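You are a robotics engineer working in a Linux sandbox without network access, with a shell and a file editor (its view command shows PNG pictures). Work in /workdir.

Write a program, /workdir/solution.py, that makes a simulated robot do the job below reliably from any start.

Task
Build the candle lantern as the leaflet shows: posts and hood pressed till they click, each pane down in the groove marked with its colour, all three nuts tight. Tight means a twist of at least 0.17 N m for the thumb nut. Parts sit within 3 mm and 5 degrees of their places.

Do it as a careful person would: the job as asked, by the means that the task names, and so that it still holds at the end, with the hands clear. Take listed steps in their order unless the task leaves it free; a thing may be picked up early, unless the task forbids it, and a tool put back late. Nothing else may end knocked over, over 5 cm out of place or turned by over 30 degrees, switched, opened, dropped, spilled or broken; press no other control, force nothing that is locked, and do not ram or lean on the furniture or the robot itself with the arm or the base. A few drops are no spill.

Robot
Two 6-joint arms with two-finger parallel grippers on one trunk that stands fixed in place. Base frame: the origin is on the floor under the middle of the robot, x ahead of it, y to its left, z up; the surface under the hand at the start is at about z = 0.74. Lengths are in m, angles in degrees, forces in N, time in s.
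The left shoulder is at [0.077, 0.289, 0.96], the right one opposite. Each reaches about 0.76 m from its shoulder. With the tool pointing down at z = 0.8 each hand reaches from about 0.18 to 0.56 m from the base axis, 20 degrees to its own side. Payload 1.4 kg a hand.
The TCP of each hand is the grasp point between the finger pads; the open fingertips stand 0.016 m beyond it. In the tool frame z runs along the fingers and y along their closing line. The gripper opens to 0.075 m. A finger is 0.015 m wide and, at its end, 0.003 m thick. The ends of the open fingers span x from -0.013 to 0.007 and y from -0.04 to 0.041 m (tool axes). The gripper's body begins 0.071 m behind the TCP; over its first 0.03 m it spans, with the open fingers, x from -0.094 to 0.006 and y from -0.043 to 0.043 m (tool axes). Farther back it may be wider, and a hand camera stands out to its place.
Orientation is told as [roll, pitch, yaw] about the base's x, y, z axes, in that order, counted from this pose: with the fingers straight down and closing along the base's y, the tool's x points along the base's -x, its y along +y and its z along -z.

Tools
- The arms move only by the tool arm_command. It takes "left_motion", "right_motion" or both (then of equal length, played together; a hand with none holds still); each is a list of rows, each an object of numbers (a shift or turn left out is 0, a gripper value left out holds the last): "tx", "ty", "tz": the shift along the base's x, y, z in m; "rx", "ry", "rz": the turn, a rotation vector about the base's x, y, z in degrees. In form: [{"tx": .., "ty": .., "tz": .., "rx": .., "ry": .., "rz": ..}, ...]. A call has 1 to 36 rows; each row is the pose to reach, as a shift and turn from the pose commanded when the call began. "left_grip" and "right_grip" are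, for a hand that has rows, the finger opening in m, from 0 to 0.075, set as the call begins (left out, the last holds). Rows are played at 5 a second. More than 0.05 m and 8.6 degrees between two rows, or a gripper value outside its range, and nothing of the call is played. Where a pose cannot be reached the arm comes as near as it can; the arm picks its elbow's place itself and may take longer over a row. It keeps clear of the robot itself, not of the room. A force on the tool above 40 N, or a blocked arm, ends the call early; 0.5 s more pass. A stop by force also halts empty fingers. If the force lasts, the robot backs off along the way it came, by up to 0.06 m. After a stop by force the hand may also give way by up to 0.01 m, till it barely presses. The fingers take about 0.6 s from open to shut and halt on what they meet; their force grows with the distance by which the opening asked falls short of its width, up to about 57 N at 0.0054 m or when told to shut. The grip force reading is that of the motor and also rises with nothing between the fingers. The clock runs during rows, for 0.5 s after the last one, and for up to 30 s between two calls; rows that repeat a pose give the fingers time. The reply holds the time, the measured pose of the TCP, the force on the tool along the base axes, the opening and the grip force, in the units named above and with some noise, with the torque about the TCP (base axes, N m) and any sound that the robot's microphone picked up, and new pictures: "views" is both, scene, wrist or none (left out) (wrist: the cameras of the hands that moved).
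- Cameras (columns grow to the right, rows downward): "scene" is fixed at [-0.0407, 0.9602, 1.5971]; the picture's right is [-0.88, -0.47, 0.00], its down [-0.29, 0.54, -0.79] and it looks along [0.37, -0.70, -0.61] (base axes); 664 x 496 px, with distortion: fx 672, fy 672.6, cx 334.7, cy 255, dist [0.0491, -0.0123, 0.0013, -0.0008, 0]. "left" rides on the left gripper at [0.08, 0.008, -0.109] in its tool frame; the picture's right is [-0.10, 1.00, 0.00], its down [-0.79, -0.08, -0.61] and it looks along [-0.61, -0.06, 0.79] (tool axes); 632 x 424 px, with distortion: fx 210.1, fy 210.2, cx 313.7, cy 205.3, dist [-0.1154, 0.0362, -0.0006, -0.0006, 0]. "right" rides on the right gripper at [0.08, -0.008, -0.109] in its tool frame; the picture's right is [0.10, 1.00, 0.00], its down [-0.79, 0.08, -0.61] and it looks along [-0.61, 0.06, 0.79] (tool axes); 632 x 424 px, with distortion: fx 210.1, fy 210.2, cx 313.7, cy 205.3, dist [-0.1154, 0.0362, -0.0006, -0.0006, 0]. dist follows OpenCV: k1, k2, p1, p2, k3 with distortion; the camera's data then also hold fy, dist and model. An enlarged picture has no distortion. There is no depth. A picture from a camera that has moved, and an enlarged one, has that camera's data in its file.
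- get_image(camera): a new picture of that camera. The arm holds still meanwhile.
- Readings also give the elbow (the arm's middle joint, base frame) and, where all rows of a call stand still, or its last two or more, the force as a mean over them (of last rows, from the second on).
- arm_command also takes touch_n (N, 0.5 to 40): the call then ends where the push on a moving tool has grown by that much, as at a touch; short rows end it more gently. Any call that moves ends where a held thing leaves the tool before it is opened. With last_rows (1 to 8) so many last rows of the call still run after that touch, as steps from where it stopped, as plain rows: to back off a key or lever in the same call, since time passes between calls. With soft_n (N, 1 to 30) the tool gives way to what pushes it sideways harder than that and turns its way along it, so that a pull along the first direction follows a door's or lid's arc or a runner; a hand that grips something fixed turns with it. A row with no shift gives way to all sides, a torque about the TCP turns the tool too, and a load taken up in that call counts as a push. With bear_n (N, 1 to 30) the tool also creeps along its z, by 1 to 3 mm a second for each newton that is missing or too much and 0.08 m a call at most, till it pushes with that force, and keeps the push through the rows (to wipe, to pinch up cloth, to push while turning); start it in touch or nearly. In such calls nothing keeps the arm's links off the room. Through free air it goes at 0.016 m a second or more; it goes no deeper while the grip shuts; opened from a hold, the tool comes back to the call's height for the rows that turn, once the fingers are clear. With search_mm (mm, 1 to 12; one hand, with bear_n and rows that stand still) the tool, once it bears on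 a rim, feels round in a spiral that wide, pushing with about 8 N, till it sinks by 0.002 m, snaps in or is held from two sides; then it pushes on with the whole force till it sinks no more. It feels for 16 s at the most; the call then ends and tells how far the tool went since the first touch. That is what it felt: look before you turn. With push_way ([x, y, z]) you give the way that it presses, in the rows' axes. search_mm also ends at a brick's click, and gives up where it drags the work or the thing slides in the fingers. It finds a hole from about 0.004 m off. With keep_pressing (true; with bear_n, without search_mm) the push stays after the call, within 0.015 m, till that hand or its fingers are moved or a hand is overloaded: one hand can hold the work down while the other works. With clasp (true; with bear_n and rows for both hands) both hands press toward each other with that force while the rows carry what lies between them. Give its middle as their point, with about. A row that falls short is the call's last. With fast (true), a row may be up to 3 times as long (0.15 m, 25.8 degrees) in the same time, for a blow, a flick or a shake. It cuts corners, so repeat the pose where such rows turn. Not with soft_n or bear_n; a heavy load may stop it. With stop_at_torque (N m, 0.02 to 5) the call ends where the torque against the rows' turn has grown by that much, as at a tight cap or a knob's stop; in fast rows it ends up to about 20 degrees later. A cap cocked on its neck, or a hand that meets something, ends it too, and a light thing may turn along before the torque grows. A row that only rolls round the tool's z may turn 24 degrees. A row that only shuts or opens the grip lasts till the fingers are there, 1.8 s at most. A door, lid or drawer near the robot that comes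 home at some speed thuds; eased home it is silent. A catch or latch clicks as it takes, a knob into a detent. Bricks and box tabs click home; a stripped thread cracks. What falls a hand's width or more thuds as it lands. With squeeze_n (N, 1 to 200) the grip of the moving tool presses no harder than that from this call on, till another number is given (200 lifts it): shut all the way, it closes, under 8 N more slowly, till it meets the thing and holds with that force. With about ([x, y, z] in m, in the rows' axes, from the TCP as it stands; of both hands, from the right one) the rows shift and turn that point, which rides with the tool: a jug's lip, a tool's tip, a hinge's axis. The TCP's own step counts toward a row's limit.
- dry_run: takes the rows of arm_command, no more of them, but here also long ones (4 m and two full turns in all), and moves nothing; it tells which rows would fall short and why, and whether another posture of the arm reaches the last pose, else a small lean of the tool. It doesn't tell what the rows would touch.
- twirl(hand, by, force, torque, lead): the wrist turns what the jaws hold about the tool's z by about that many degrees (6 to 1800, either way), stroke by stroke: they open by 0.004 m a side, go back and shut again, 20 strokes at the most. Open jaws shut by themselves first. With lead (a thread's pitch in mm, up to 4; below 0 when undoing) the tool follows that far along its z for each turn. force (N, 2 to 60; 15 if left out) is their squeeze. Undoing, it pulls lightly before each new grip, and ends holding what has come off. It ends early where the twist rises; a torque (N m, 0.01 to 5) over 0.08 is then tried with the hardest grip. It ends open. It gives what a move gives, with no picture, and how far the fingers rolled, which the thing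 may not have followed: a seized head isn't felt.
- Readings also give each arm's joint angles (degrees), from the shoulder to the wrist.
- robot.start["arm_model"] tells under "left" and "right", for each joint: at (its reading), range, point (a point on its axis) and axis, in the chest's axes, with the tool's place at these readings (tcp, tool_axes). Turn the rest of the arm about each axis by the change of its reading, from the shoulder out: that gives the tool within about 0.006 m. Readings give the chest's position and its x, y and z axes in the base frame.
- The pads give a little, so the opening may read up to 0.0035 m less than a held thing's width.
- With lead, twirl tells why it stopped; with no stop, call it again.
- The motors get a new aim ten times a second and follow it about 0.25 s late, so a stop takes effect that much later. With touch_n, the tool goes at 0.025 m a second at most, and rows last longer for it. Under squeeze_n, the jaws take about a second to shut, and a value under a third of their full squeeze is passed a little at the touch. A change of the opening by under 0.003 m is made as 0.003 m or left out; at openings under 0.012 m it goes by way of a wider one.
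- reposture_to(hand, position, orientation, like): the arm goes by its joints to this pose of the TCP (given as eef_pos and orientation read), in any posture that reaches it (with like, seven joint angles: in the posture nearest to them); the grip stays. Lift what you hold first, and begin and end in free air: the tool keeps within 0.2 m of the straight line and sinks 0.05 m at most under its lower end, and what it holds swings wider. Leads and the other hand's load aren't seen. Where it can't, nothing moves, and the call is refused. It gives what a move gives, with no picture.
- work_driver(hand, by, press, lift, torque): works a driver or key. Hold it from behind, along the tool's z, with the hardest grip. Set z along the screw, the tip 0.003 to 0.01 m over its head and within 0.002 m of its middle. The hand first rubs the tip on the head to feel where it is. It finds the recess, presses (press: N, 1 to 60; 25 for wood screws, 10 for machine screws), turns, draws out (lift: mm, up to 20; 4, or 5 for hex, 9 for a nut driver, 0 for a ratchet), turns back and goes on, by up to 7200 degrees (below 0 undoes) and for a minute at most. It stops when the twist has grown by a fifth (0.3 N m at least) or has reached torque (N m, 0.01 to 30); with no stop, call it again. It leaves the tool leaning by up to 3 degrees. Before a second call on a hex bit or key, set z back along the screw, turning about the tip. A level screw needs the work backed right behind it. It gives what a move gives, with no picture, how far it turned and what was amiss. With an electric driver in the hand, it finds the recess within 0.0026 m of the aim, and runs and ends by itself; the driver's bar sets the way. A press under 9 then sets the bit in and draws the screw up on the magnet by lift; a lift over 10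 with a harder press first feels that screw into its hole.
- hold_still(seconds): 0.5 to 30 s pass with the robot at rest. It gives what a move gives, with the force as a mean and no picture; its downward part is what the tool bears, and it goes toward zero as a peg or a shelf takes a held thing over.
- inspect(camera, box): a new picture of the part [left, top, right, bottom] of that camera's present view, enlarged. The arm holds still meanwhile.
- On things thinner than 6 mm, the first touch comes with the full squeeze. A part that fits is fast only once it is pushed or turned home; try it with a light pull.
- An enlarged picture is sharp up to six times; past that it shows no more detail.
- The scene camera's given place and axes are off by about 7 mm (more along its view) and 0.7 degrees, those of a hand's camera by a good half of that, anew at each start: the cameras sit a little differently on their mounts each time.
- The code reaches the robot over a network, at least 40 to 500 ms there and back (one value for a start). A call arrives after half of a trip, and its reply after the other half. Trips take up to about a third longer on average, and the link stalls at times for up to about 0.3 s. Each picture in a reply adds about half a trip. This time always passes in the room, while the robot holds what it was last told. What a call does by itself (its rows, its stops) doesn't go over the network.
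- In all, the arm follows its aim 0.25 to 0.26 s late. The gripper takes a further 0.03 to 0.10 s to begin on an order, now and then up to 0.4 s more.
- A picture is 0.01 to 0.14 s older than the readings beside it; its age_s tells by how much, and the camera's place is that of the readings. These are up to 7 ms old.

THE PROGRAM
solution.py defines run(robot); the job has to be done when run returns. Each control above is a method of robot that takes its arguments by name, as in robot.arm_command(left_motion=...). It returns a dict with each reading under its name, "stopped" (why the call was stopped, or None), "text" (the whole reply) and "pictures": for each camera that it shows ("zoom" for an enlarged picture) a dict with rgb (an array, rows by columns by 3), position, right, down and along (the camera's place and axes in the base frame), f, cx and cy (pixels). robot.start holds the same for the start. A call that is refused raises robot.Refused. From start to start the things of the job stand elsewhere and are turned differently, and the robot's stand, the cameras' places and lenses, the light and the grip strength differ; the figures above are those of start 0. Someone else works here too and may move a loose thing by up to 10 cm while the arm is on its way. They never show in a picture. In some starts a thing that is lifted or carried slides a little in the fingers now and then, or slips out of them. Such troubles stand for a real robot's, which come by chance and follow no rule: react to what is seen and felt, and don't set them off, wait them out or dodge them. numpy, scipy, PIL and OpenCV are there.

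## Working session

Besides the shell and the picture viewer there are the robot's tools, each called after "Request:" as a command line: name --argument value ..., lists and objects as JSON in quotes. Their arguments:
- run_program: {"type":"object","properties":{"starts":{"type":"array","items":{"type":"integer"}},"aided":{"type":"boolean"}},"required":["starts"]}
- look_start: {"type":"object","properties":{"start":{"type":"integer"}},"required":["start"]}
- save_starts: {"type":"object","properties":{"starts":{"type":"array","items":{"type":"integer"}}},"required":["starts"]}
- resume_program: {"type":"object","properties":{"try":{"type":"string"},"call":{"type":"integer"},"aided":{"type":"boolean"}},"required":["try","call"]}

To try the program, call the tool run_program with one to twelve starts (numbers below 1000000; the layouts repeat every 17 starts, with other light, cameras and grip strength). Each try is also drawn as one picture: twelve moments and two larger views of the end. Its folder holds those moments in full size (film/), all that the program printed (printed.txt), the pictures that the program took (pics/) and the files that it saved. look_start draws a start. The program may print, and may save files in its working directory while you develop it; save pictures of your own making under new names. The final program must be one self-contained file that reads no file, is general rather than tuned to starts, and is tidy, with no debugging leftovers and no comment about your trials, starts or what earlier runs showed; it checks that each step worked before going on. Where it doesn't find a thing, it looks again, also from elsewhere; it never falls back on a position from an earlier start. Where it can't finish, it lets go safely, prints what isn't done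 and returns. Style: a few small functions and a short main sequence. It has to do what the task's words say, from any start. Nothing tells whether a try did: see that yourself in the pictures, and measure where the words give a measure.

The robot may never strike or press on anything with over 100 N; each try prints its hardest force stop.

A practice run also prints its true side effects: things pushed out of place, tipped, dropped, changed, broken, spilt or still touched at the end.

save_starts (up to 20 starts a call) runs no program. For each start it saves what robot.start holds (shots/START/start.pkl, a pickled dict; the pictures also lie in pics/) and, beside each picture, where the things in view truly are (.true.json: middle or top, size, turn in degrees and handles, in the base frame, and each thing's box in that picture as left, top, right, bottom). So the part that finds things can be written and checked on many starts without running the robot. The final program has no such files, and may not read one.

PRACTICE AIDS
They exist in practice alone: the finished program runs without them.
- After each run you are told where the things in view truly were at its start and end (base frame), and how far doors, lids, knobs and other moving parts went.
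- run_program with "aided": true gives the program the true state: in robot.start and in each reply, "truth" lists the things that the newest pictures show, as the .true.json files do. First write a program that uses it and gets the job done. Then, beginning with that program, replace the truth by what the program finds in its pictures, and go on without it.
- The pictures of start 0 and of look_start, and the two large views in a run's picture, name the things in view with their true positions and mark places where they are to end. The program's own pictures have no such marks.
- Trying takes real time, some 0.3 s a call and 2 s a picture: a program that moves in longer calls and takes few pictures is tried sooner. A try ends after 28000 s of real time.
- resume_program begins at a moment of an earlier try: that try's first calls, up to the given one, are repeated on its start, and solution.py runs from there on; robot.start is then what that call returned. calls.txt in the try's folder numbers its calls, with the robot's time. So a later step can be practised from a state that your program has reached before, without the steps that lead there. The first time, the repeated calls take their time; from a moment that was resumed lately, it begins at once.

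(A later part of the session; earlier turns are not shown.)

```bash
cd /workdir; grep -v 'register\|glide\|travel' runs/018_start3/log.txt | cut -c1-190 | sed 's/ cpu[0-9]*//' | grep -v 'fit#.*\(measure\|height\)\|HEIGHT' | head -150
```

```text
[c399 0s] PLAN roof 0.584724541914335 26
[c399 0s] WAY 0.584724541914335 right 26
[c402 820s]   fit#1 grasp roof right q=0.64 at [ 0.616  -0.1651  0.7407] d [ 2.4 -2.   0.7] [-0.2 -0.1 -0.2]
[c407 828s] grasped roof 0.0306
[c413 844s]     off [-0.7 -0.6 20.8] [-0.1 -0.9  0.2]
[c416 847s]     off [-1.1 -0.5 20.1] [-0.4 -0.1  0.1]
[c419 850s]     off [-0.9 -0.6 16.3] [-0.1  0.1  0.1]
[c420 854s]     off [ 0.1 -0.7  3.1] [-0.1  0.  -0.1]
[c421 856s]     off [-0.9 -0.5  0.2] [0.  0.2 0.1]
[c422 858s]     off [-0.9 -1.4 -0.9] [ 0.  -0.   0.1]
[c427 862s]     off [ 0.7 -0.7 -0.3] [ 0.1 -0.3  0.2]
[c427 862s] SEATED roof [0.0003 0.001  0.1237]
[c427 862s] CHECKPOINT 427 roof
[c427 862s] NUT WAY 0.5033516291299646 10
[c430 877s]   fit#18 grasp nut left q=0.38 at [ 0.3784 -0.059   0.7383] d [ 1.1 -0.  -1.7] [0.  0.1 0. ]
[c435 886s] grasped nut 0.0238
[c444 903s]     off [-0.4  0.1 20. ] [ 0.1  0.4 -0.1]
[c447 906s]     off [-1.2 -0.2 15.5] [-0.   0.4  0.1]
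[c450 909s]     off [ 1.2 -0.4 17.9] [-0.1 -0.2 -0. ]
[c453 912s]     off [ 0.  -0.3 13.8] [-0.   0.  -0.1]
[c456 916s]     off [-0.   0.6  6.6] [ 0.  -0.   0.1]
[c457 923s] stroke 26 12
[c459 929s]   turn 13 wrench [ 12.7  -12.02   4.61   2.98   3.54   0.67] ft [-2.9, 3.5, -0.4] [0.15, 0.08, -0.34] miss [-0.1  0.4 -0.9  1.2 -0.9  2.5] open 0.0238 55.7
[c461 929s]     off [0.4 2.8 4.5] [-0.2  0.  93.7]
[c463 938s]   turn 26 wrench [ 8.09 -6.09  2.17  1.65  2.1  -0.19] ft [-3.3, 1.9, 0.3] [0.0, 0.15, 0.07] miss [-0.1  0.1 -0.6  0.6  0.4 -0.4] open 0.0238 56.0
[c465 938s]     off [-0.3 -1.5  4.1] [   0.6   -0.4 -103.5]
[c469 942s]     off [-0.9 -1.8  3.8] [   0.5    0.  -104. ]
[c469 942s]     off [-0.9 -1.8  3.8] [   0.5    0.  -104. ]
[c472 950s]     off [-0.2  0.8  5.7] [  -0.7   -1.  -103.4]
[c475 962s]   turn 28 wrench [ 3.18 -2.58  0.4   0.68  0.84 -0.02] ft [-4.2, 2.1, 0.3] [-0.02, -0.01, 0.05] miss [-0.   0.1 -0.2  0.3  0.1  0. ] open 0.0245 6.9
[c479 972s]     off [-0.2  1.2  4.6] [  -0.7   -1.3 -103.5]
[c482 983s]   turn 28 wrench [ 6.61 -5.21  1.8   1.38  1.73 -0.05] ft [-3.0, 2.0, -1.4] [-0.06, -0.01, 0.04] miss [-0.1  0.3 -0.4  0.5  0.2 -0. ] open 0.0245 5.1
[c486 991s]     off [0.1 1.7 3.4] [  -0.4   -1.2 -103.3]
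[c489 1002s]   turn 28 wrench [ 0.04 -0.03 -1.57  0.03 -0.   -0.01] ft [-4.9, 3.2, 0.3] [-0.04, -0.02, 0.04] miss [-0.   0.2  0.1  0.   0.1 -0. ] open 0.0245 6.2
[c490 1004s]     off [0.1 1.7 3.4] [  -0.4   -1.2 -103.3]
[c493 1012s]     off [0.2 1.7 3.1] [  -0.    -1.3 -103.3]
[c496 1023s]   turn 28 wrench [ 2.36 -2.07  1.17  0.55  0.63 -0.06] ft [-4.0, 4.2, -3.4] [-0.05, -0.03, 0.03] miss [-0.1  0.1 -0.2  0.3  0.1 -0.2] open 0.0245 6.9
[c500 1031s]     off [0.1 1.9 2.2] [   0.3   -1.3 -103.4]
[c503 1043s]   turn 28 wrench [-1.18  0.87 -0.87 -0.22 -0.3  -0.04] ft [-3.3, 2.8, -2.0] [-0.04, 0.01, 0.06] miss [-0.   0.1  0.1 -0.  -0.1 -0.2] open 0.0245 6.3
[c507 1051s]     off [-0.1  1.5  1.9] [  -0.4   -1.2 -103.4]
[c510 1062s]   turn 28 wrench [ 2.04 -1.79  1.01  0.47  0.56 -0.04] ft [-1.9, 2.2, -2.4] [-0.09, -0.01, 0.05] miss [-0.1  0.1 -0.1  0.3  0.  -0.2] open 0.0245 5.9
[c511 1063s]     off [-0.1  1.5  1.9] [  -0.4   -1.2 -103.4]
[c514 1071s]     off [-0.3  2.   0.9] [  -0.3   -1.1 -103.5]
[c517 1082s]   turn 28 wrench [ 2.63 -2.34  1.14  0.59  0.67  0.01] ft [-4.7, 2.9, -1.5] [-0.04, -0.03, 0.05] miss [-0.1  0.1 -0.2  0.1  0.2  0.1] open 0.0245 5.3
[c521 1091s]     off [-0.2  2.   0.2] [   0.    -1.1 -103.4]
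[c524 1102s]   turn 28 wrench [ 1.63 -1.32  0.57  0.37  0.42 -0.05] ft [2.1, -1.2, 2.3] [-0.07, 0.05, 0.07] miss [-0.   0.1 -0.1  0.2  0.2 -0.2] open 0.0245 6.1
[c528 1111s]     off [-0.1  1.8 -0.1] [   0.4   -1.2 -103.4]
[c531 1122s]   turn 28 wrench [ 2.18 -1.64  0.94  0.45  0.55 -0.02] ft [-1.3, 0.5, 1.0] [-0.02, 0.06, 0.02] miss [-0.   0.1 -0.1  0.2  0.2 -0. ] open 0.0241 9.2
[c532 1123s]     off [-0.1  1.8 -0.1] [   0.4   -1.2 -103.4]
[c535 1130s]     off [-0.2  2.1 -1.2] [   0.2   -1.1 -103.3]
[c538 1142s]   turn 28 wrench [ 1.89 -1.34  0.59  0.38  0.48 -0.09] ft [-2.1, 1.1, -0.3] [-0.07, 0.0, 0.07] miss [-0.   0.1 -0.1  0.2  0.2 -0.4] open 0.0241 5.7
[c542 1150s]     off [-0.4  2.  -1. ] [   0.2   -1.2 -103.3]
[c545 1162s]   turn 28 wrench [-0.24  0.79 -0.39 -0.15 -0.07 -0.13] ft [0.0, 0.2, -0.9] [-0.09, 0.03, 0.08] miss [ 0.1  0.1  0.1  0.1  0.1 -0.7] open 0.0245 5.7
[c549 1167s]     off [ 0.6  0.3 -0.5] [  -0.5    0.9 -103.4]
[c551 1171s]   tighten 1 went -0.1 [ 0.2   0.16 -0.26 -0.02  0.02 -0.13] ft [4.2, -3.5, -1.1] [0.13, -0.03, 0.1]
[c552 1173s]   tighten 2 went -1.1 [ 4.26 -2.94  1.45  0.79  1.06 -0.14] ft [4.6, -3.2, -0.3] [0.14, -0.03, 0.11]
[c553 1174s]   tighten 3 went -1.9 [ 3.55 -1.95  1.19  0.56  0.87 -0.2 ] ft [1.9, -1.8, -1.5] [0.05, -0.09, 0.17]
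[c554 1176s]   tighten 4 went -2.8 [ 5.24 -3.01  1.85  0.84  1.31 -0.22] ft [1.6, -1.0, -2.1] [0.01, -0.09, 0.15]
[c555 1177s]   tighten 5 went -3.9 [ 5.58 -3.37  2.01  0.93  1.39 -0.21] ft [2.2, -1.2, -1.3] [0.04, -0.15, 0.14]
[c556 1178s]   tighten 6 went -4.9 [ 5.63 -3.36  2.03  0.93  1.4  -0.21] ft [0.7, -2.3, -1.2] [0.0, -0.11, 0.18]
[c557 1180s]   tighten 7 went -5.9 [ 5.76 -3.59  2.1   0.98  1.44 -0.21] ft [1.1, -2.6, -1.0] [0.02, -0.12, 0.22]
[c558 1181s]   tighten 8 went -6.8 [ 5.99 -3.62  2.17  1.    1.49 -0.23] ft [1.6, -1.4, -1.9] [0.06, -0.07, 0.19]
[c559 1183s]   tighten 9 went -7.7 [ 5.83 -3.48  2.11  0.97  1.45 -0.24] ft [0.3, -0.9, -1.1] [0.01, -0.1, 0.18]
[c560 1184s]   tighten 10 went -8.5 [ 6.4  -4.06  2.37  1.11  1.6  -0.26] ft [1.9, -1.5, -1.5] [0.05, -0.18, 0.19]
[c561 1186s]   tighten 11 went -9.4 [ 6.28 -3.91  2.27  1.07  1.58 -0.28] ft [2.0, -1.9, -2.2] [0.05, -0.16, 0.22]
[c562 1187s]   tighten 12 went -10.5 [ 6.19 -3.91  2.25  1.07  1.56 -0.26] ft [1.3, -2.0, -1.7] [0.08, -0.16, 0.17]
[c563 1189s]   tighten 13 went -11.3 [ 4.23 -2.12  1.39  0.61  1.05 -0.3 ] ft [-2.2, 0.5, -3.6] [0.06, -0.21, 0.24]
[c564 1190s]   tighten 14 went -12.4 [ 4.44 -2.46  1.51  0.69  1.11 -0.28] ft [-1.4, 0.7, -4.4] [0.03, -0.2, 0.23]
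[c565 1192s]   tighten 15 went -13.3 [ 4.27 -2.24  1.39  0.64  1.06 -0.3 ] ft [-1.4, 0.4, -2.8] [0.09, -0.16, 0.24]
[c566 1193s]   tighten 16 went -14.4 [ 3.81 -2.09  1.24  0.59  0.95 -0.28] ft [-1.8, 0.0, -4.3] [0.06, -0.19, 0.28]
[c567 1194s]   tighten 17 went -15.2 [ 4.82 -2.72  1.67  0.77  1.2  -0.31] ft [-1.5, 0.3, -3.5] [0.01, -0.24, 0.3]
[c568 1196s]   tighten 18 went -16.2 [ 4.86 -2.64  1.63  0.75  1.2  -0.32] ft [-3.1, 0.5, -3.9] [0.05, -0.23, 0.3]
[c569 1197s]   tighten 19 went -17.2 [ 4.84 -2.83  1.67  0.79  1.21 -0.31] ft [-2.3, 0.1, -3.3] [0.06, -0.21, 0.31]
[c570 1199s]   tighten 20 went -18.1 [ 4.92 -2.82  1.69  0.79  1.23 -0.33] ft [-0.2, -0.2, -3.6] [0.0, -0.17, 0.32]
[c571 1200s]   tighten 21 went -19.0 [ 5.55 -3.33  2.    0.93  1.39 -0.35] ft [-0.2, -0.3, -2.1] [0.08, -0.13, 0.33]
[c572 1202s]   tighten 22 went -20.1 [ 5.38 -3.2   1.89  0.89  1.34 -0.33] ft [-1.4, 0.3, -2.6] [0.02, -0.17, 0.29]
[c573 1203s]   tighten 23 went -20.8 [ 6.46 -4.06  2.38  1.12  1.62 -0.37] ft [-2.3, 0.1, -3.5] [0.07, -0.21, 0.3]
[c574 1204s]   tighten 24 went -21.7 [ 8.87 -5.89  3.41  1.61  2.24 -0.4 ] ft [-3.2, 1.3, -3.7] [0.05, -0.15, 0.36]
[c578 1207s]     off [ 0.8 -0.4 -1.1] [  -0.3    0.8 -103.2]
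[c579 1210s] CHECKPOINT 579 nut
[c579 1210s] PLAN hood 0.6016554669073172 26
[c579 1210s] WAY 0.6016554669073172 right 26
[c582 1220s]   fit#75 grasp hood right q=0.60 at [ 0.4363 -0.2976  0.7392] d [ 2.9 -1.3 -0.8] [-0.1 -0.1  0. ]
[c586 1227s] grasped hood 0.0418
[c592 1244s]     off [ 0.6  3.6 22.4] [-0.4  0.4  0.4]
[c595 1247s]     off [-0.4  4.7 21.2] [0.  0.3 0.4]
[c598 1250s]     off [-0.1  1.8 16.7] [-0.1  0.1  0.2]
[c601 1253s]     off [-0.1  1.7 16.9] [-0.1  0.1  0.2]
[c604 1256s]     off [ 0.7  1.6 16.4] [-0.  -0.2  0.2]
[c607 1260s]     off [-0.1  0.6 15.2] [-0.1 -0.1  0.1]
[c608 1263s]     off [0.2 1.7 5. ] [-0.2 -0.   0. ]
[c609 1265s]     off [0.7 0.7 3.1] [-0.1 -0.3 -0. ]
[c613 1273s]    TEXT ['heard: snap']
[c613 1273s]     off [-2.3  3.2 -4.6] [0.2 0.7 0.5]
[c618 1278s]     off [ 0.3 -0.1  1.7] [-0.2  0.4  0.2]
[c618 1278s] SEATED hood [-0.0003 -0.0002  0.1797]
[c618 1278s] CHECKPOINT 618 hood
```

```bash
cd /workdir; ls; wc -l src/*.py; cat build.sh; cat src/a_geometry.py src/b_shapes.py
```

```text
__pycache__
build.sh
dev
exp1.py
exp2.py
exp3.py
exp4.py
exp5.py
pics
runs
shots
solution.py
src
start0
tmp
  110 src/a_geometry.py
  265 src/b_shapes.py
  197 src/c_vision.py
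  297 src/d_arm.py
  245 src/e_cell.py
  235 src/f_survey.py
  118 src/g_plan.py
  176 src/h_skills.py
   83 src/w_main.py
   78 src/y_dev.py
   16 src/z_exp.py
   16 src/z_lag.py
   72 src/z_nut.py
    8 src/z_over.py
 1916 total
#!/bin/bash
cd /workdir/src
if [ "$1" = final ]; then cat [a-w]_*.py | grep -v '#DEV' > ../solution.py; else cat [a-w]_*.py y_dev.py > ../dev/lib.py; cat ../dev/lib.py ${1:-z_exp.py} > ../solution.py; fi
python3 -m py_compile ../solution.py
"""Build the candle lantern.

Every part is known as a wire model that is fitted to the edges in the pictures.  The same fits
calibrate the arms.  One hand carries a part, while its own camera and that of the other hand
line the part up with its place, and see afterwards that it sits there.
"""
import functools
import itertools
from dataclasses import dataclass

import cv2
import numpy as np
from scipy.spatial import ConvexHull, cKDTree
from scipy.spatial.transform import Rotation

TABLE = 0.74
UP = np.array([0.0, 0.0, 1.0])
DOWN = np.diag([-1.0, 1.0, -1.0])
DEGREE = np.pi / 180


class Trouble(Exception):
    """A step did not work out."""


# ---------------------------------------------------------------- poses (4 x 4 matrices)

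def norm(v):
    return np.linalg.norm(v, axis=-1)


def unit(v):
    return v / norm(v)[..., None]


def spin(vector):
    return cv2.Rodrigues(np.asarray(vector, float))[0]


def spin_vector(matrix):
    return cv2.Rodrigues(np.ascontiguousarray(matrix[:3, :3]))[0][:, 0]


def pose(position=(0, 0, 0), axes=np.eye(3)):
    result = np.eye(4)
    result[:3, :3], result[:3, 3] = axes, position
    return result


def turned(degrees):
    return pose(axes=spin(UP * degrees * DEGREE))


def standing(position, degrees=0):
    return pose((*position[:2], TABLE)) @ turned(degrees)


def raised(place, height):
    return pose(UP * height) @ place


def heading(vector):
    return np.arctan2(vector[1], vector[0]) / DEGREE


def inverse(place):
    return pose(-place[:3, 3] @ place[:3, :3], place[:3, :3].T)


def apply(place, points):
    return points @ place[:3, :3].T + place[:3, 3]


def nudge(place, step):
    """The place after a shift and turn (six numbers) along its own axes."""
    return place @ pose(step[:3], spin(step[3:]))


def gap(start, end):
    """The nudge that leads from one place to another."""
    change = inverse(start) @ end
    return np.r_[change[:3, 3], spin_vector(change)]


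def carry(place):
    """The matrix that tells a small nudge of a place in the axes that the place is given in."""
    (x, y, z), axes = place[:3, 3], place[:3, :3]
    result = np.zeros((6, 6))
    result[:3, :3] = result[3:, 3:] = axes
    result[:3, 3:] = np.array([(0, -z, y), (z, 0, -x), (-y, x, 0)]) @ axes
    return result


def line(start, end, step=0.01, degrees=4):
    """Evenly spaced places on the straight way, without the first."""
    change = gap(start, end)
    count = int(max(norm(change[:3]) / step, norm(change[3:]) / DEGREE / degrees)) + 1
    return [nudge(start, change * (k + 1) / count) for k in range(count)]


def doubt(across, height, lean, turn):
    """How far a pose may be off (m and degrees), as the columns of a matrix of nudges."""
    return np.diag([across, across, height, lean * DEGREE, lean * DEGREE, turn * DEGREE])


def joined(*doubts):
    values, vectors = np.linalg.eigh(sum(d @ d.T for d in doubts))
    return vectors * np.sqrt(np.maximum(values, 1e-14))


# ---------------------------------------------------------------- wire models

class Solid:
    """A convex body, by its corners and its faces (normal and offset)."""

    def __init__(self, corners, faces):
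        self.corners, self.faces = corners, faces
        self.middle = corners.mean(0)
        self.radius = norm(corners - self.middle).max()

    def at(self, place):
        return Solid(apply(place, self.corners), self.faces @ inverse(place))


class Shape:
    """Edges (point, direction, side seen from), cones, solids, points on the skin, and the edges' contrast."""

    def __init__(self, edges=np.zeros((0, 3, 3)), cones=(), solids=(), skin=np.zeros((0, 3)), contrast=0.08):
        self.edges, self.cones, self.solids, self.skin = edges, list(cones), list(solids), skin
        self.contrast = contrast

    def __add__(self, other):
        return Shape(np.r_[self.edges, other.edges], self.cones + other.cones,
                     self.solids + other.solids, np.r_[self.skin, other.skin], self.contrast)

    def at(self, place):
        edges = self.edges @ place[:3, :3].T
        edges[:, 0] += place[:3, 3]
        return Shape(edges, [(apply(place, ends), radii) for ends, radii in self.cones],
                     [s.at(place) for s in self.solids], apply(place, self.skin), self.contrast)

    def around(self, radius, angles):
        return sum((self.at(turned(a) @ pose((radius, 0, 0))) for a in angles), Shape())

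    def outline(self, eye):
        """Points and directions of the edges that face the eye, and of the cones' contours."""
        edges = self.edges[((eye - self.edges[:, 0]) * self.edges[:, 2]).sum(1) >= 0]
        points, ways = [edges[:, 0]], [edges[:, 1]]
        for (a, b), (r0, r1) in self.cones:
            axis = unit(b - a)
            height = (eye - a) @ axis
            out = eye - a - axis * height
            cosine = (r0 + (r1 - r0) * height / norm(b - a)) / norm(out)
            aside = np.cross(axis, unit(out)) * np.sqrt(max(0, 1 - cosine ** 2))
            for side in (1, -1) if abs(cosine) < 1 else ():
                way = cosine * unit(out) + side * aside
                points.append(spaced(a + r0 * way, b + r1 * way, 0.003))
                ways.append(np.tile(unit(points[-1][1] - points[-1][0]), (len(points[-1]), 1)))
        return np.concatenate(points), np.concatenate(ways)


def hidden(points, eye, solids):
    """Which of the points lie behind one of the solids."""
    result = np.zeros(len(points), bool)
    rays = unit(points - eye)
    for body in solids:
        middle = body.middle - eye
        near = np.flatnonzero(middle @ middle - (rays @ middle) ** 2 < body.radius ** 2)
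        if len(near):
            a = points[near] @ body.faces[:, :3].T + body.faces[:, 3] + 0.00025
            b = body.faces[:, :3] @ eye + body.faces[:, 3] + 0.00025
            t = a / np.where(a == b, 1e-12, a - b)
            result[near] |= np.where(b < a, t, 0).max(1, initial=0) < np.where(b >= a, t, 1).min(1, initial=1)
    return result


def spaced(a, b, step):
    count = max(2, round(norm(b - a) / step))
    return a + (b - a) * ((np.arange(count) + 0.5) / count)[:, None]


def polygon(count, radius, z):
    angles = np.arange(count) * 2 * np.pi / count
    return np.c_[radius * np.cos(angles), radius * np.sin(angles), np.full(count, z)]


def oblong(x, y, z):
    return np.array([(x, y, z), (-x, y, z), (-x, -y, z), (x, -y, z)], float)


def strokes(starts, ends, step=0.003):
    return Shape(np.array([(point, unit(b - a), (0, 0, 0))
                           for a, b in zip(starts, ends) for point in spaced(a, b, step)]))


def loop(corners, step=0.003):
    return strokes(corners, np.roll(corners, -1, 0), step)


def ring(radius, z, inside=False, step=0.002):
    """A circle; one inside a hole shows from the far side only."""
    points = polygon(max(16, round(2 * np.pi * radius / step)), radius, z)
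    out = points * (1, 1, 0) / radius
    return Shape(np.stack([points, np.cross(UP, out), (UP - out) * inside], 1))


def solid(*corners):
    corners = np.concatenate(corners).astype(float)
    hull = ConvexHull(corners)
    skin = []
    for a, b, c in corners[hull.simplices]:
        n = int(max(norm(b - a), norm(c - a), norm(c - b)) / 0.004) + 1
        i, j = np.triu_indices(n + 1)
        skin.append(a + np.outer(i, b - c) / n + np.outer(j, c - a) / n)
    skin = np.concatenate(skin)
    keep = np.unique(np.round(skin / (0.006, 0.006, 0.003)), axis=0, return_index=True)[1]
    return Shape(solids=[Solid(corners, np.unique(hull.equations.round(7), axis=0))], skin=skin[keep])


def block(low, high):
    return solid(list(itertools.product(*zip(low, high))))


def cage(lower, upper, step=0.003):
    return loop(lower, step) + loop(upper, step) + strokes(lower, upper, step)


def prism(lower, upper, step=0.003):
    return cage(lower, upper, step) + solid(lower, upper)


def cone(r0, z0, r1, z1):
    contour = Shape(cones=[(np.outer((z0, z1), UP), (r0, r1))])
    return contour + solid(polygon(16, r0, z0), polygon(16, r1, z1))


def tube(radius, z0, z1):
    return cone(radius, z0, radius, z1)


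def drum(radius, z0, z1):
    return tube(radius, z0, z1) + ring(radius, z0) + ring(radius, z1)


# ---------------------------------------------------------------- the parts of the kit

CORNERS, SIDES = range(0, 360, 60), range(30, 360, 60)
RODS, POST_HOLES = CORNERS[::2], CORNERS[1::2]
CORNER_RADIUS, GROOVE_RADIUS, MARK_RADIUS = 0.074, 0.0641, 0.0738
ROD_TOP, PITCH = 0.149, 0.036


def slots(z):
    mouth = loop(oblong(0.0041, 0.0286, z), 0.004) + loop(oblong(0.0021, 0.0266, z - 0.002), 0.004)
    return mouth.around(GROOVE_RADIUS, SIDES)


def base_shape():
    plate = cage(polygon(6, 0.0918, 0), polygon(6, 0.0918, 0.016))
    plate += Shape(solids=solid(polygon(6, 0.0918, 0), polygon(6, 0.0918, 0.014)).solids,
                   skin=solid(polygon(6, 0.0918, 0), polygon(6, 0.0918, 0.016)).skin)
    recess = ring(0.0275, 0.016) + ring(0.0264, 0.0141, True)
    mark = loop(oblong(0.004, 0.015, 0.0161), 0.002)
    hole = ring(0.00615, 0.016) + ring(0.0048, 0.0144, True)
    rod = tube(0.00287, 0.016, 0.148) + ring(0.0024, 0.1487)
    return (plate + recess + slots(0.016) + mark.around(MARK_RADIUS, SIDES)
            + hole.around(CORNER_RADIUS, POST_HOLES) + rod.around(CORNER_RADIUS, RODS))


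def frame_shape():
    def bar(height):
        return solid(*[polygon(6, r, z)[:2] for r in (0.0623, 0.092) for z in (0, height)])

    rims = cage(polygon(6, 0.092, 0), polygon(6, 0.092, 0.012))
    rims += loop(polygon(6, 0.0623, 0)) + loop(polygon(6, 0.0623, 0.012))
    bars = Shape(solids=bar(0.0098).solids, skin=bar(0.012).skin).around(0, CORNERS)
    hole = ring(0.0054, 0.012) + ring(0.0038, 0.0104, True)
    return rims + bars + slots(0.012) + hole.around(CORNER_RADIUS, CORNERS)


def roof_shape():
    plate = prism(polygon(6, 0.092, 0.0128), polygon(6, 0.092, 0.0145))
    hip = prism(polygon(6, 0.048, 0.0145), polygon(6, 0.0189, 0.036))
    chimney = tube(0.0159, 0.036, 0.056) + ring(0.0159, 0.056) + tube(0.0123, 0.056, 0.0647)
    return plate + hip + chimney + ring(0.0109, 0.066) + ring(0.0036, 0.0145).around(CORNER_RADIUS, RODS)


def cup_shape():
    wall = Shape(cones=tube(0.0253, 0, 0.018).cones, solids=tube(0.0253, 0, 0.015).solids,
                 skin=tube(0.0253, 0, 0.018).skin)
    return wall + ring(0.0253, 0) + ring(0.0253, 0.018) + ring(0.0231, 0.018) + ring(0.021, 0.0151, True)


def candle_shape():
    body = tube(0.0198, 0.001, 0.0587) + ring(0.0198, 0.001) + ring(0.0188, 0.06)
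    return Shape(contrast=0.035) + body + tube(0.001, 0.06, 0.07)


def post_shape():
    return tube(0.0044, 0.001, 0.009) + drum(0.00644, 0.009, 0.105) + tube(0.0029, 0.105, 0.1135) + ring(0.0018, 0.115)


def nut_shape():
    return tube(0.0123, 0.0045, 0.013) + ring(0.0123, 0.0045) + ring(0.0119, 0.014) + ring(0.0038, 0.014)


def hood_shape():
    eye = Shape(skin=tube(0.012, 0.028, 0.053).skin)
    return tube(0.0172, 0, 0.017) + ring(0.0172, 0) + ring(0.0222, 0.0172) + cone(0.0222, 0.0172, 0.004, 0.028) + eye


@dataclass(frozen=True)
class Grip:
    """Where to take a part: the point between the pads, the width there, and how low the fingertips go."""
    point: tuple
    width: float
    floor: float
    yaws: tuple = (0,)


@dataclass(frozen=True, eq=False)
class Kind:
    """A sort of part.  It looks the same after a turn by its period; a round one has none.

    On the way to its seat it must be lined up at each of the mouths (heights above the seat).
    """
    name: str
    shape: Shape
    hue: float
    period: int
    grip: Grip = None
    mouths: tuple = ()
    weight: float = 0.5
    clicks: bool = False

    def turns(self):
        return [turned(a) for a in range(0, 360, self.period or 15)]


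def corner(angle, radius, z):
    return turned(angle) @ pose((radius, 0, z))


BRASS, COPPER, BEECH, WALNUT, GLASS, WAX = 0.66, 0.27, 0.58, -1, -2, -3
BASE = Kind('base', base_shape(), WALNUT, 120,
            Grip((CORNER_RADIUS, 0, 0.12), 0.006, 0.107, (90, 70, 110, 270, 250, 290)), weight=4.5)
CUP = Kind('cup', cup_shape(), BRASS, 0, Grip((0, 0, 0.014), 0.0506, 0.0095), (0.005,), 0.8)
CANDLE = Kind('candle', candle_shape(), WAX, 0, Grip((0, 0, 0.05), 0.04, 0.04), (0.015,), 0.7)
SLEEVE = Kind('sleeve', drum(0.00644, 0, 0.096) + ring(0.0055, 0.096), BRASS, 0,
              Grip((0, 0, 0.085), 0.013, 0.074), (0.133,))
POST = Kind('post', post_shape(), BRASS, 0, Grip((0, 0, 0.094), 0.013, 0.083), (0.009,), 0.9, True)
FRAME = Kind('frame', frame_shape(), WALNUT, 60, Grip((0, 0.0668, 0.008), 0.0257, 0.003, (0, 180)), (0.037, 0.01), 0.9)
PANE = Kind('pane', prism(oblong(0.0015, 0.026, 0), oblong(0.0015, 0.026, 0.125)), GLASS, 180,
            Grip((0, 0, 0.122), 0.003, 0.117, (90,)), (0.1155, 0.0075), 0.4)
ROOF = Kind('roof', roof_shape(), COPPER, 120, Grip((0, 0, 0.049), 0.032, 0.04, range(0, 120, 15)), (0.0122,), 2)
NUT = Kind('nut', nut_shape(), BRASS, 0, Grip((0, 0, 0.009), 0.025, 0.0035), (0.0105,))
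HOOD = Kind('hood', hood_shape(), COPPER, 0, Grip((0, 0, 0.0172), 0.0445, 0.008), (0.012,), 0.5, True)
POST_RACK = Kind('post rack', prism(oblong(0.0245, 0.112, 0), oblong(0.0245, 0.112, 0.0155), 0.005), BEECH, 360)
PANE_RACK = Kind('pane rack', prism(oblong(0.111, 0.0367, 0), oblong(0.111, 0.0367, 0.025), 0.005), BEECH, 180)
SEATS = {
    CUP: [pose((0, 0, 0.011))],
    CANDLE: [pose((0, 0, 0.014))],
    SLEEVE: [corner(a, CORNER_RADIUS, 0.016) for a in RODS],
    POST: [corner(a, CORNER_RADIUS, 0.007) for a in POST_HOLES],
    FRAME: [pose((0, 0, 0.112))],
    PANE: [corner(a, GROOVE_RADIUS, 0.0085) for a in SIDES],
    ROOF: [pose((0, 0, 0.124))],
    NUT: [corner(a, CORNER_RADIUS, 0.1385) for a in RODS],
    HOOD: [pose((0, 0, 0.178))]}
RACKED = {
    POST_RACK: [(POST, pose((0, (k + 0.5) * PITCH, 0.007))) for k in range(3)]
               + [(SLEEVE, pose((0, -(k + 0.5) * PITCH, 0.016))) for k in range(3)],
    PANE_RACK: [(PANE, pose(((k - 2.5) * PITCH, 0, 0.006))) for k in range(6)]}
```

```bash
cd /workdir; cat src/c_vision.py
```

```text
# ---------------------------------------------------------------- fitting wire models to pictures

class View:
    """An enlarged picture, the place of its camera, and the robot's own solids in it."""

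    def __init__(self, picture, camera):
        self.focal, self.centre = picture['f'], np.array([picture['cx'], picture['cy']])
        self.light = cv2.GaussianBlur((picture['rgb'].astype('f4') / 255) ** 2, (0, 0), 0.8)
        self.size = np.array(self.light.shape[1::-1])
        self.camera, self.posture = camera, camera.posture(picture)
        self.place, self.blur, self.hiders, self.maps = camera.placed(self.posture)[0], np.zeros((6, 6)), [], {}

    def project(self, points):
        seen = apply(inverse(self.place), points)
        return seen[..., :2] / np.maximum(seen[..., 2:], 0.01) * self.focal + self.centre

    def shows(self, pixels):
        return ((pixels > 3) & (pixels < self.size - 4)).all(-1)

    def gather(self, maps, layers, points):
        """The values of maps (of any scale) at points; 0 outside the picture."""
        pixels = self.project(points)
        index = ((pixels + 0.5) * maps.shape[2] / self.size[0]).astype(int)
        index = np.clip(index, 0, np.array(maps.shape[:0:-1]) - 1)
        return np.where(self.shows(pixels), maps[layers, index[..., 1], index[..., 0]], 0).astype('f4')

    def edge_maps(self, blur, contrast):
        """Blurred maps of the edges' strength, for eight directions."""
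        if (blur, contrast) not in self.maps:
            scale = 1 if blur < 4 else 0.5
            image = cv2.resize(255 * np.sqrt(self.light), None, fx=scale, fy=scale, interpolation=cv2.INTER_AREA)
            gx, gy = (cv2.Sobel(image, -1, *order, scale=1 / 8) for order in ((1, 0), (0, 1)))
            xx, yy, xy = (np.einsum('ijk,ijk->ij', a, b) for a, b in ((gx, gx), (gy, gy), (gx, gy)))
            power, angle = (xx + yy) / (image.mean(2) + 30) ** 2, np.arctan2(2 * xy, xx - yy)
            strength = power / (power + contrast ** 2)
            layers = (strength * np.exp(6 * np.cos(angle - np.float32(k * np.pi / 4)) - 6) for k in range(8))
            layers = (cv2.GaussianBlur(cv2.GaussianBlur(m, (0, 0), 1) ** 2, (0, 0), blur * scale) for m in layers)
            self.maps[blur, contrast] = np.sqrt(np.array(list(layers)) * blur * scale).astype('f2')
        return self.maps[blur, contrast]

    def tint(self, hue):
        """A map of how well each pixel's colour goes with a material."""
        colour = np.sqrt(self.light)
        colour *= 0.5 / np.median(colour[::4, ::4], (0, 1))
        red, green, blue = colour.transpose(2, 0, 1)
        strength = (colour.max(2) - colour.min(2)) / (colour.max(2) + 0.05)
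        if hue == WAX:
            return np.clip(2 - 5 * strength, 0, 1) * np.clip(10 * green - 2.8, 0, 1)
        if hue == WALNUT:
            return np.clip(4.5 - 10 * red, 0, 1) * np.clip(12 * (red - blue) / (red + 0.05), 0, 1)
        if hue == GLASS:
            return np.clip(5 * strength - 0.7, 0, 1)
        shade = (green - blue) / np.maximum(red - blue, 0.01)
        return np.clip(5 * strength - 0.7, 0, 1) * np.exp(-((shade - hue) / 0.3) ** 2)

    def crossings(self, pixels, normals, reach, contrast):
        """Offsets and strengths of the picture's edges along short lines through pixels."""
        steps = np.arange(-reach - 2, reach + 2.1, 0.5)
        spots = pixels[:, None] + steps[:, None] * normals[:, None]
        along = normals[:, None, ::-1] * (1, -1)
        profile = sum(cv2.remap(self.light, (spots + k * along).astype('f4'), None, cv2.INTER_LINEAR,
                                borderMode=cv2.BORDER_REPLICATE) for k in (-1.5, 0, 1.5)) / 3
        slope, level = norm(profile[:, 2:] - profile[:, :-2]), profile[:, 2:-2].mean(2) + 1e-4
        a, b, c = slope[:, :-2], slope[:, 1:-1], slope[:, 2:]
        power, peak = (b / (2 * level + 0.235 * np.sqrt(level))) ** 2, (b > a) & (b >= c)
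        offsets = steps[2:-2] + 0.25 * (a - c) / np.minimum(a - 2 * b + c, -1e-6)
        return offsets * peak, power / (power + contrast ** 2) * peak


class Outline:
    """The edge points of a shape that one view shows."""

    def __init__(self, view, shape, place, hiders=()):
        eye = view.place[:3, 3]
        self.view, self.contrast = view, shape.contrast
        self.points, self.ways = shape.outline(apply(inverse(place), eye))
        spots = apply(place, self.points)
        keep = view.shows(view.project(spots)) & ((spots - eye) @ view.place[:3, 2] > 0.02)
        keep &= abs((unit(spots - eye) * (self.ways @ place[:3, :3].T)).sum(1)) < 0.98
        keep[keep] &= ~hidden(self.points[keep], apply(inverse(place), eye), shape.solids)
        keep[keep] &= ~hidden(spots[keep], eye, [*hiders, *view.hiders])
        self.points, self.ways = self.points[keep], self.ways[keep]

    def drawn(self, place):
        """Pixels, the edges' normals there, and how the pixels move as the place is nudged."""
        view, local = self.view, inverse(self.view.place) @ place
        seen = apply(local, self.points)
        slopes = (local[:2, :3] - seen[:, :2, None] / seen[:, 2:, None] * local[2, :3]) * view.focal / seen[:, 2:, None]
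        normals = unit(np.einsum('nij,nj->ni', slopes, self.ways))[:, ::-1] * (1, -1)
        slopes = np.concatenate([slopes, np.cross(self.points[:, None], slopes)], 2)
        return view.project(apply(place, self.points)), normals, slopes

    def sample(self, place, count):
        """Some of the points, with the layer of the edge maps that each belongs to."""
        some = np.random.default_rng(0).permutation(len(self.points))[:count]
        normals = self.drawn(place)[1][some]
        return self.points[some], np.round(np.arctan2(normals[:, 1], normals[:, 0]) * 8 / np.pi).astype(int) % 8

    def measure(self, place, width):
        """For each point: the slope of its offset, the offset of the nearest edge, and a weight."""
        pixels, normals, slopes = self.drawn(place)
        offsets, strengths = self.view.crossings(pixels, normals, int(2.5 * width) + 1, self.contrast)
        weights = strengths ** 2 * np.exp(-0.5 * (offsets / width) ** 2)
        best = np.arange(len(pixels)), weights.argmax(1)
        return np.einsum('ni,nij->nj', normals, slopes), offsets[best], weights[best]


@dataclass
class Fit:
    """A fitted place, how firmly the pictures hold it, and the share of the edges that they show."""
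    place: np.ndarray
    firmness: np.ndarray
    quality: float


def outlines(views, shape, place, hiders):
    found = [Outline(view, shape, place, hiders) for view in views]
    return [outline for outline in found if len(outline.points) >= 12]


def search(traces, place, spread):
    """Try random places within the spread, from coarse to fine, and return the best."""
    random = np.random.default_rng(0)
    samples = [trace.sample(place, 200 // len(traces)) for trace in traces]
    motion = np.concatenate([trace.drawn(place)[2] for trace in traces]) @ spread
    _, reach, ways = np.linalg.svd(motion.reshape(-1, 6) / np.sqrt(len(motion)), full_matrices=False)
    best, scatter = np.zeros((1, 6)), 1.2 * np.eye(6)
    for blur in [b for b in (12, 12, 6, 6, 3, 3, 1.5, 1.5) if b <= max(norm(reach) / 2, 3)]:
        tries = np.r_[best, random.choice(best, 1000) + random.normal(size=(1000, 6)) @ scatter]
        steps = tries @ spread.T
        turns = Rotation.from_rotvec(steps[:, 3:]).as_matrix().transpose(0, 2, 1)
        score = sum(trace.view.gather(trace.view.edge_maps(blur, trace.contrast), layers,
                                      apply(place, points @ turns + steps[:, None, :3])).sum(1)
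                    for trace, (points, layers) in zip(traces, samples))
        best = tries[np.argsort(0.004 * (tries ** 2).sum(1) - score / (score.max() + 1e-9))[:30]]
        scatter = np.minimum(0.7 * blur / (reach + 1e-9), 0.5)[:, None] * ways
    return nudge(place, spread @ best[0])


def fit(views, shape, guess, spread, hiders=()):
    """The place near the guess where the shape's edges lie on those of the pictures.

    The unknowns are a nudge within the spread, and for each view one within its own blur.
    """
    traces = outlines(views, shape, guess, hiders)
    place = search(traces, guess, spread) if traces else guess
    step = np.r_[np.linalg.solve(spread, gap(guess, place)), np.zeros(6 * len(views))]
    local = carry(inverse(guess))
    mixes = {view: np.hstack([spread] + [local @ other.blur * (other is view) for other in views]) for view in views}
    for widths in ((3, 2, 1.5), (1.5, 1, 1, 1)):
        traces = outlines(views, shape, place, hiders)
        if not traces:
            return Fit(guess, np.zeros((6, 6)), 0)
        for width in widths:
            measures = [trace.measure(nudge(guess, mixes[trace.view] @ step), width) for trace in traces]
            slopes, offsets, weights = map(np.concatenate, zip(*measures))
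            mixed = np.concatenate([m[0] @ mixes[trace.view] for m, trace in zip(measures, traces)])
            trust = weights / (1.5 * width) ** 2
            step += np.linalg.solve(mixed.T * trust @ mixed + np.eye(len(step)), mixed.T * trust @ offsets - step)
            place = nudge(guess, spread @ step[:6])
    return Fit(place, slopes.T * trust @ slopes, weights.mean())


def likeness(view, shape, hue, starts, spots):
    """How well colours and edges go with a shape, for each of the starts moved to each of the spots."""
    tint, skin = view.tint(hue)[None], shape.skin[::len(shape.skin) // 30 + 1]
    scores = np.array([view.gather(tint, 0, spots[:, None] + apply(start, skin)).mean(1) for start in starts])
    scores[scores < 0.3] = 0
    patches = np.round(spots[:, :2] / 0.1) @ (1, 100)
    for start, score in zip(starts, scores):
        for patch in np.unique(patches[score > 0]):
            near = (patches == patch) & (score > 0)
            place = pose(spots[near].mean(0)) @ start
            points, layers = Outline(view, shape, place).sample(place, 100)
            edges = view.gather(view.edge_maps(3, shape.contrast), layers, spots[near, None] + apply(start, points))
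            score[near] *= edges.sum(1) / (len(points) + 10)
    return scores


def scan(views, shape, hue, starts, spots, hiders):
    """The likeliest places of a shape, as one of the starts moved to one of the spots."""
    scores, counts = np.zeros((len(starts), len(spots))), np.full(len(spots), 0.5)
    for view in views:
        shown = view.shows(view.project(spots))
        shown[shown] = ~hidden(spots[shown] + 0.015 * UP, view.place[:3, 3], hiders + view.hiders)
        if shown.any():
            scores[:, shown] += likeness(view, shape, hue, starts, spots[shown])
            counts += shown
    scores, places = scores / counts, []
    least = 0.3 * scores.max(initial=0.03)
    while len(places) < 5 and scores.max(initial=0) > least:
        k, spot = np.unravel_index(scores.argmax(), scores.shape)
        places.append(pose(spots[spot]) @ starts[k])
        scores[:, norm(spots - spots[spot]) < max(0.02, 0.4 * np.ptp(shape.skin, axis=0)[:2].min())] = 0
    return places
```

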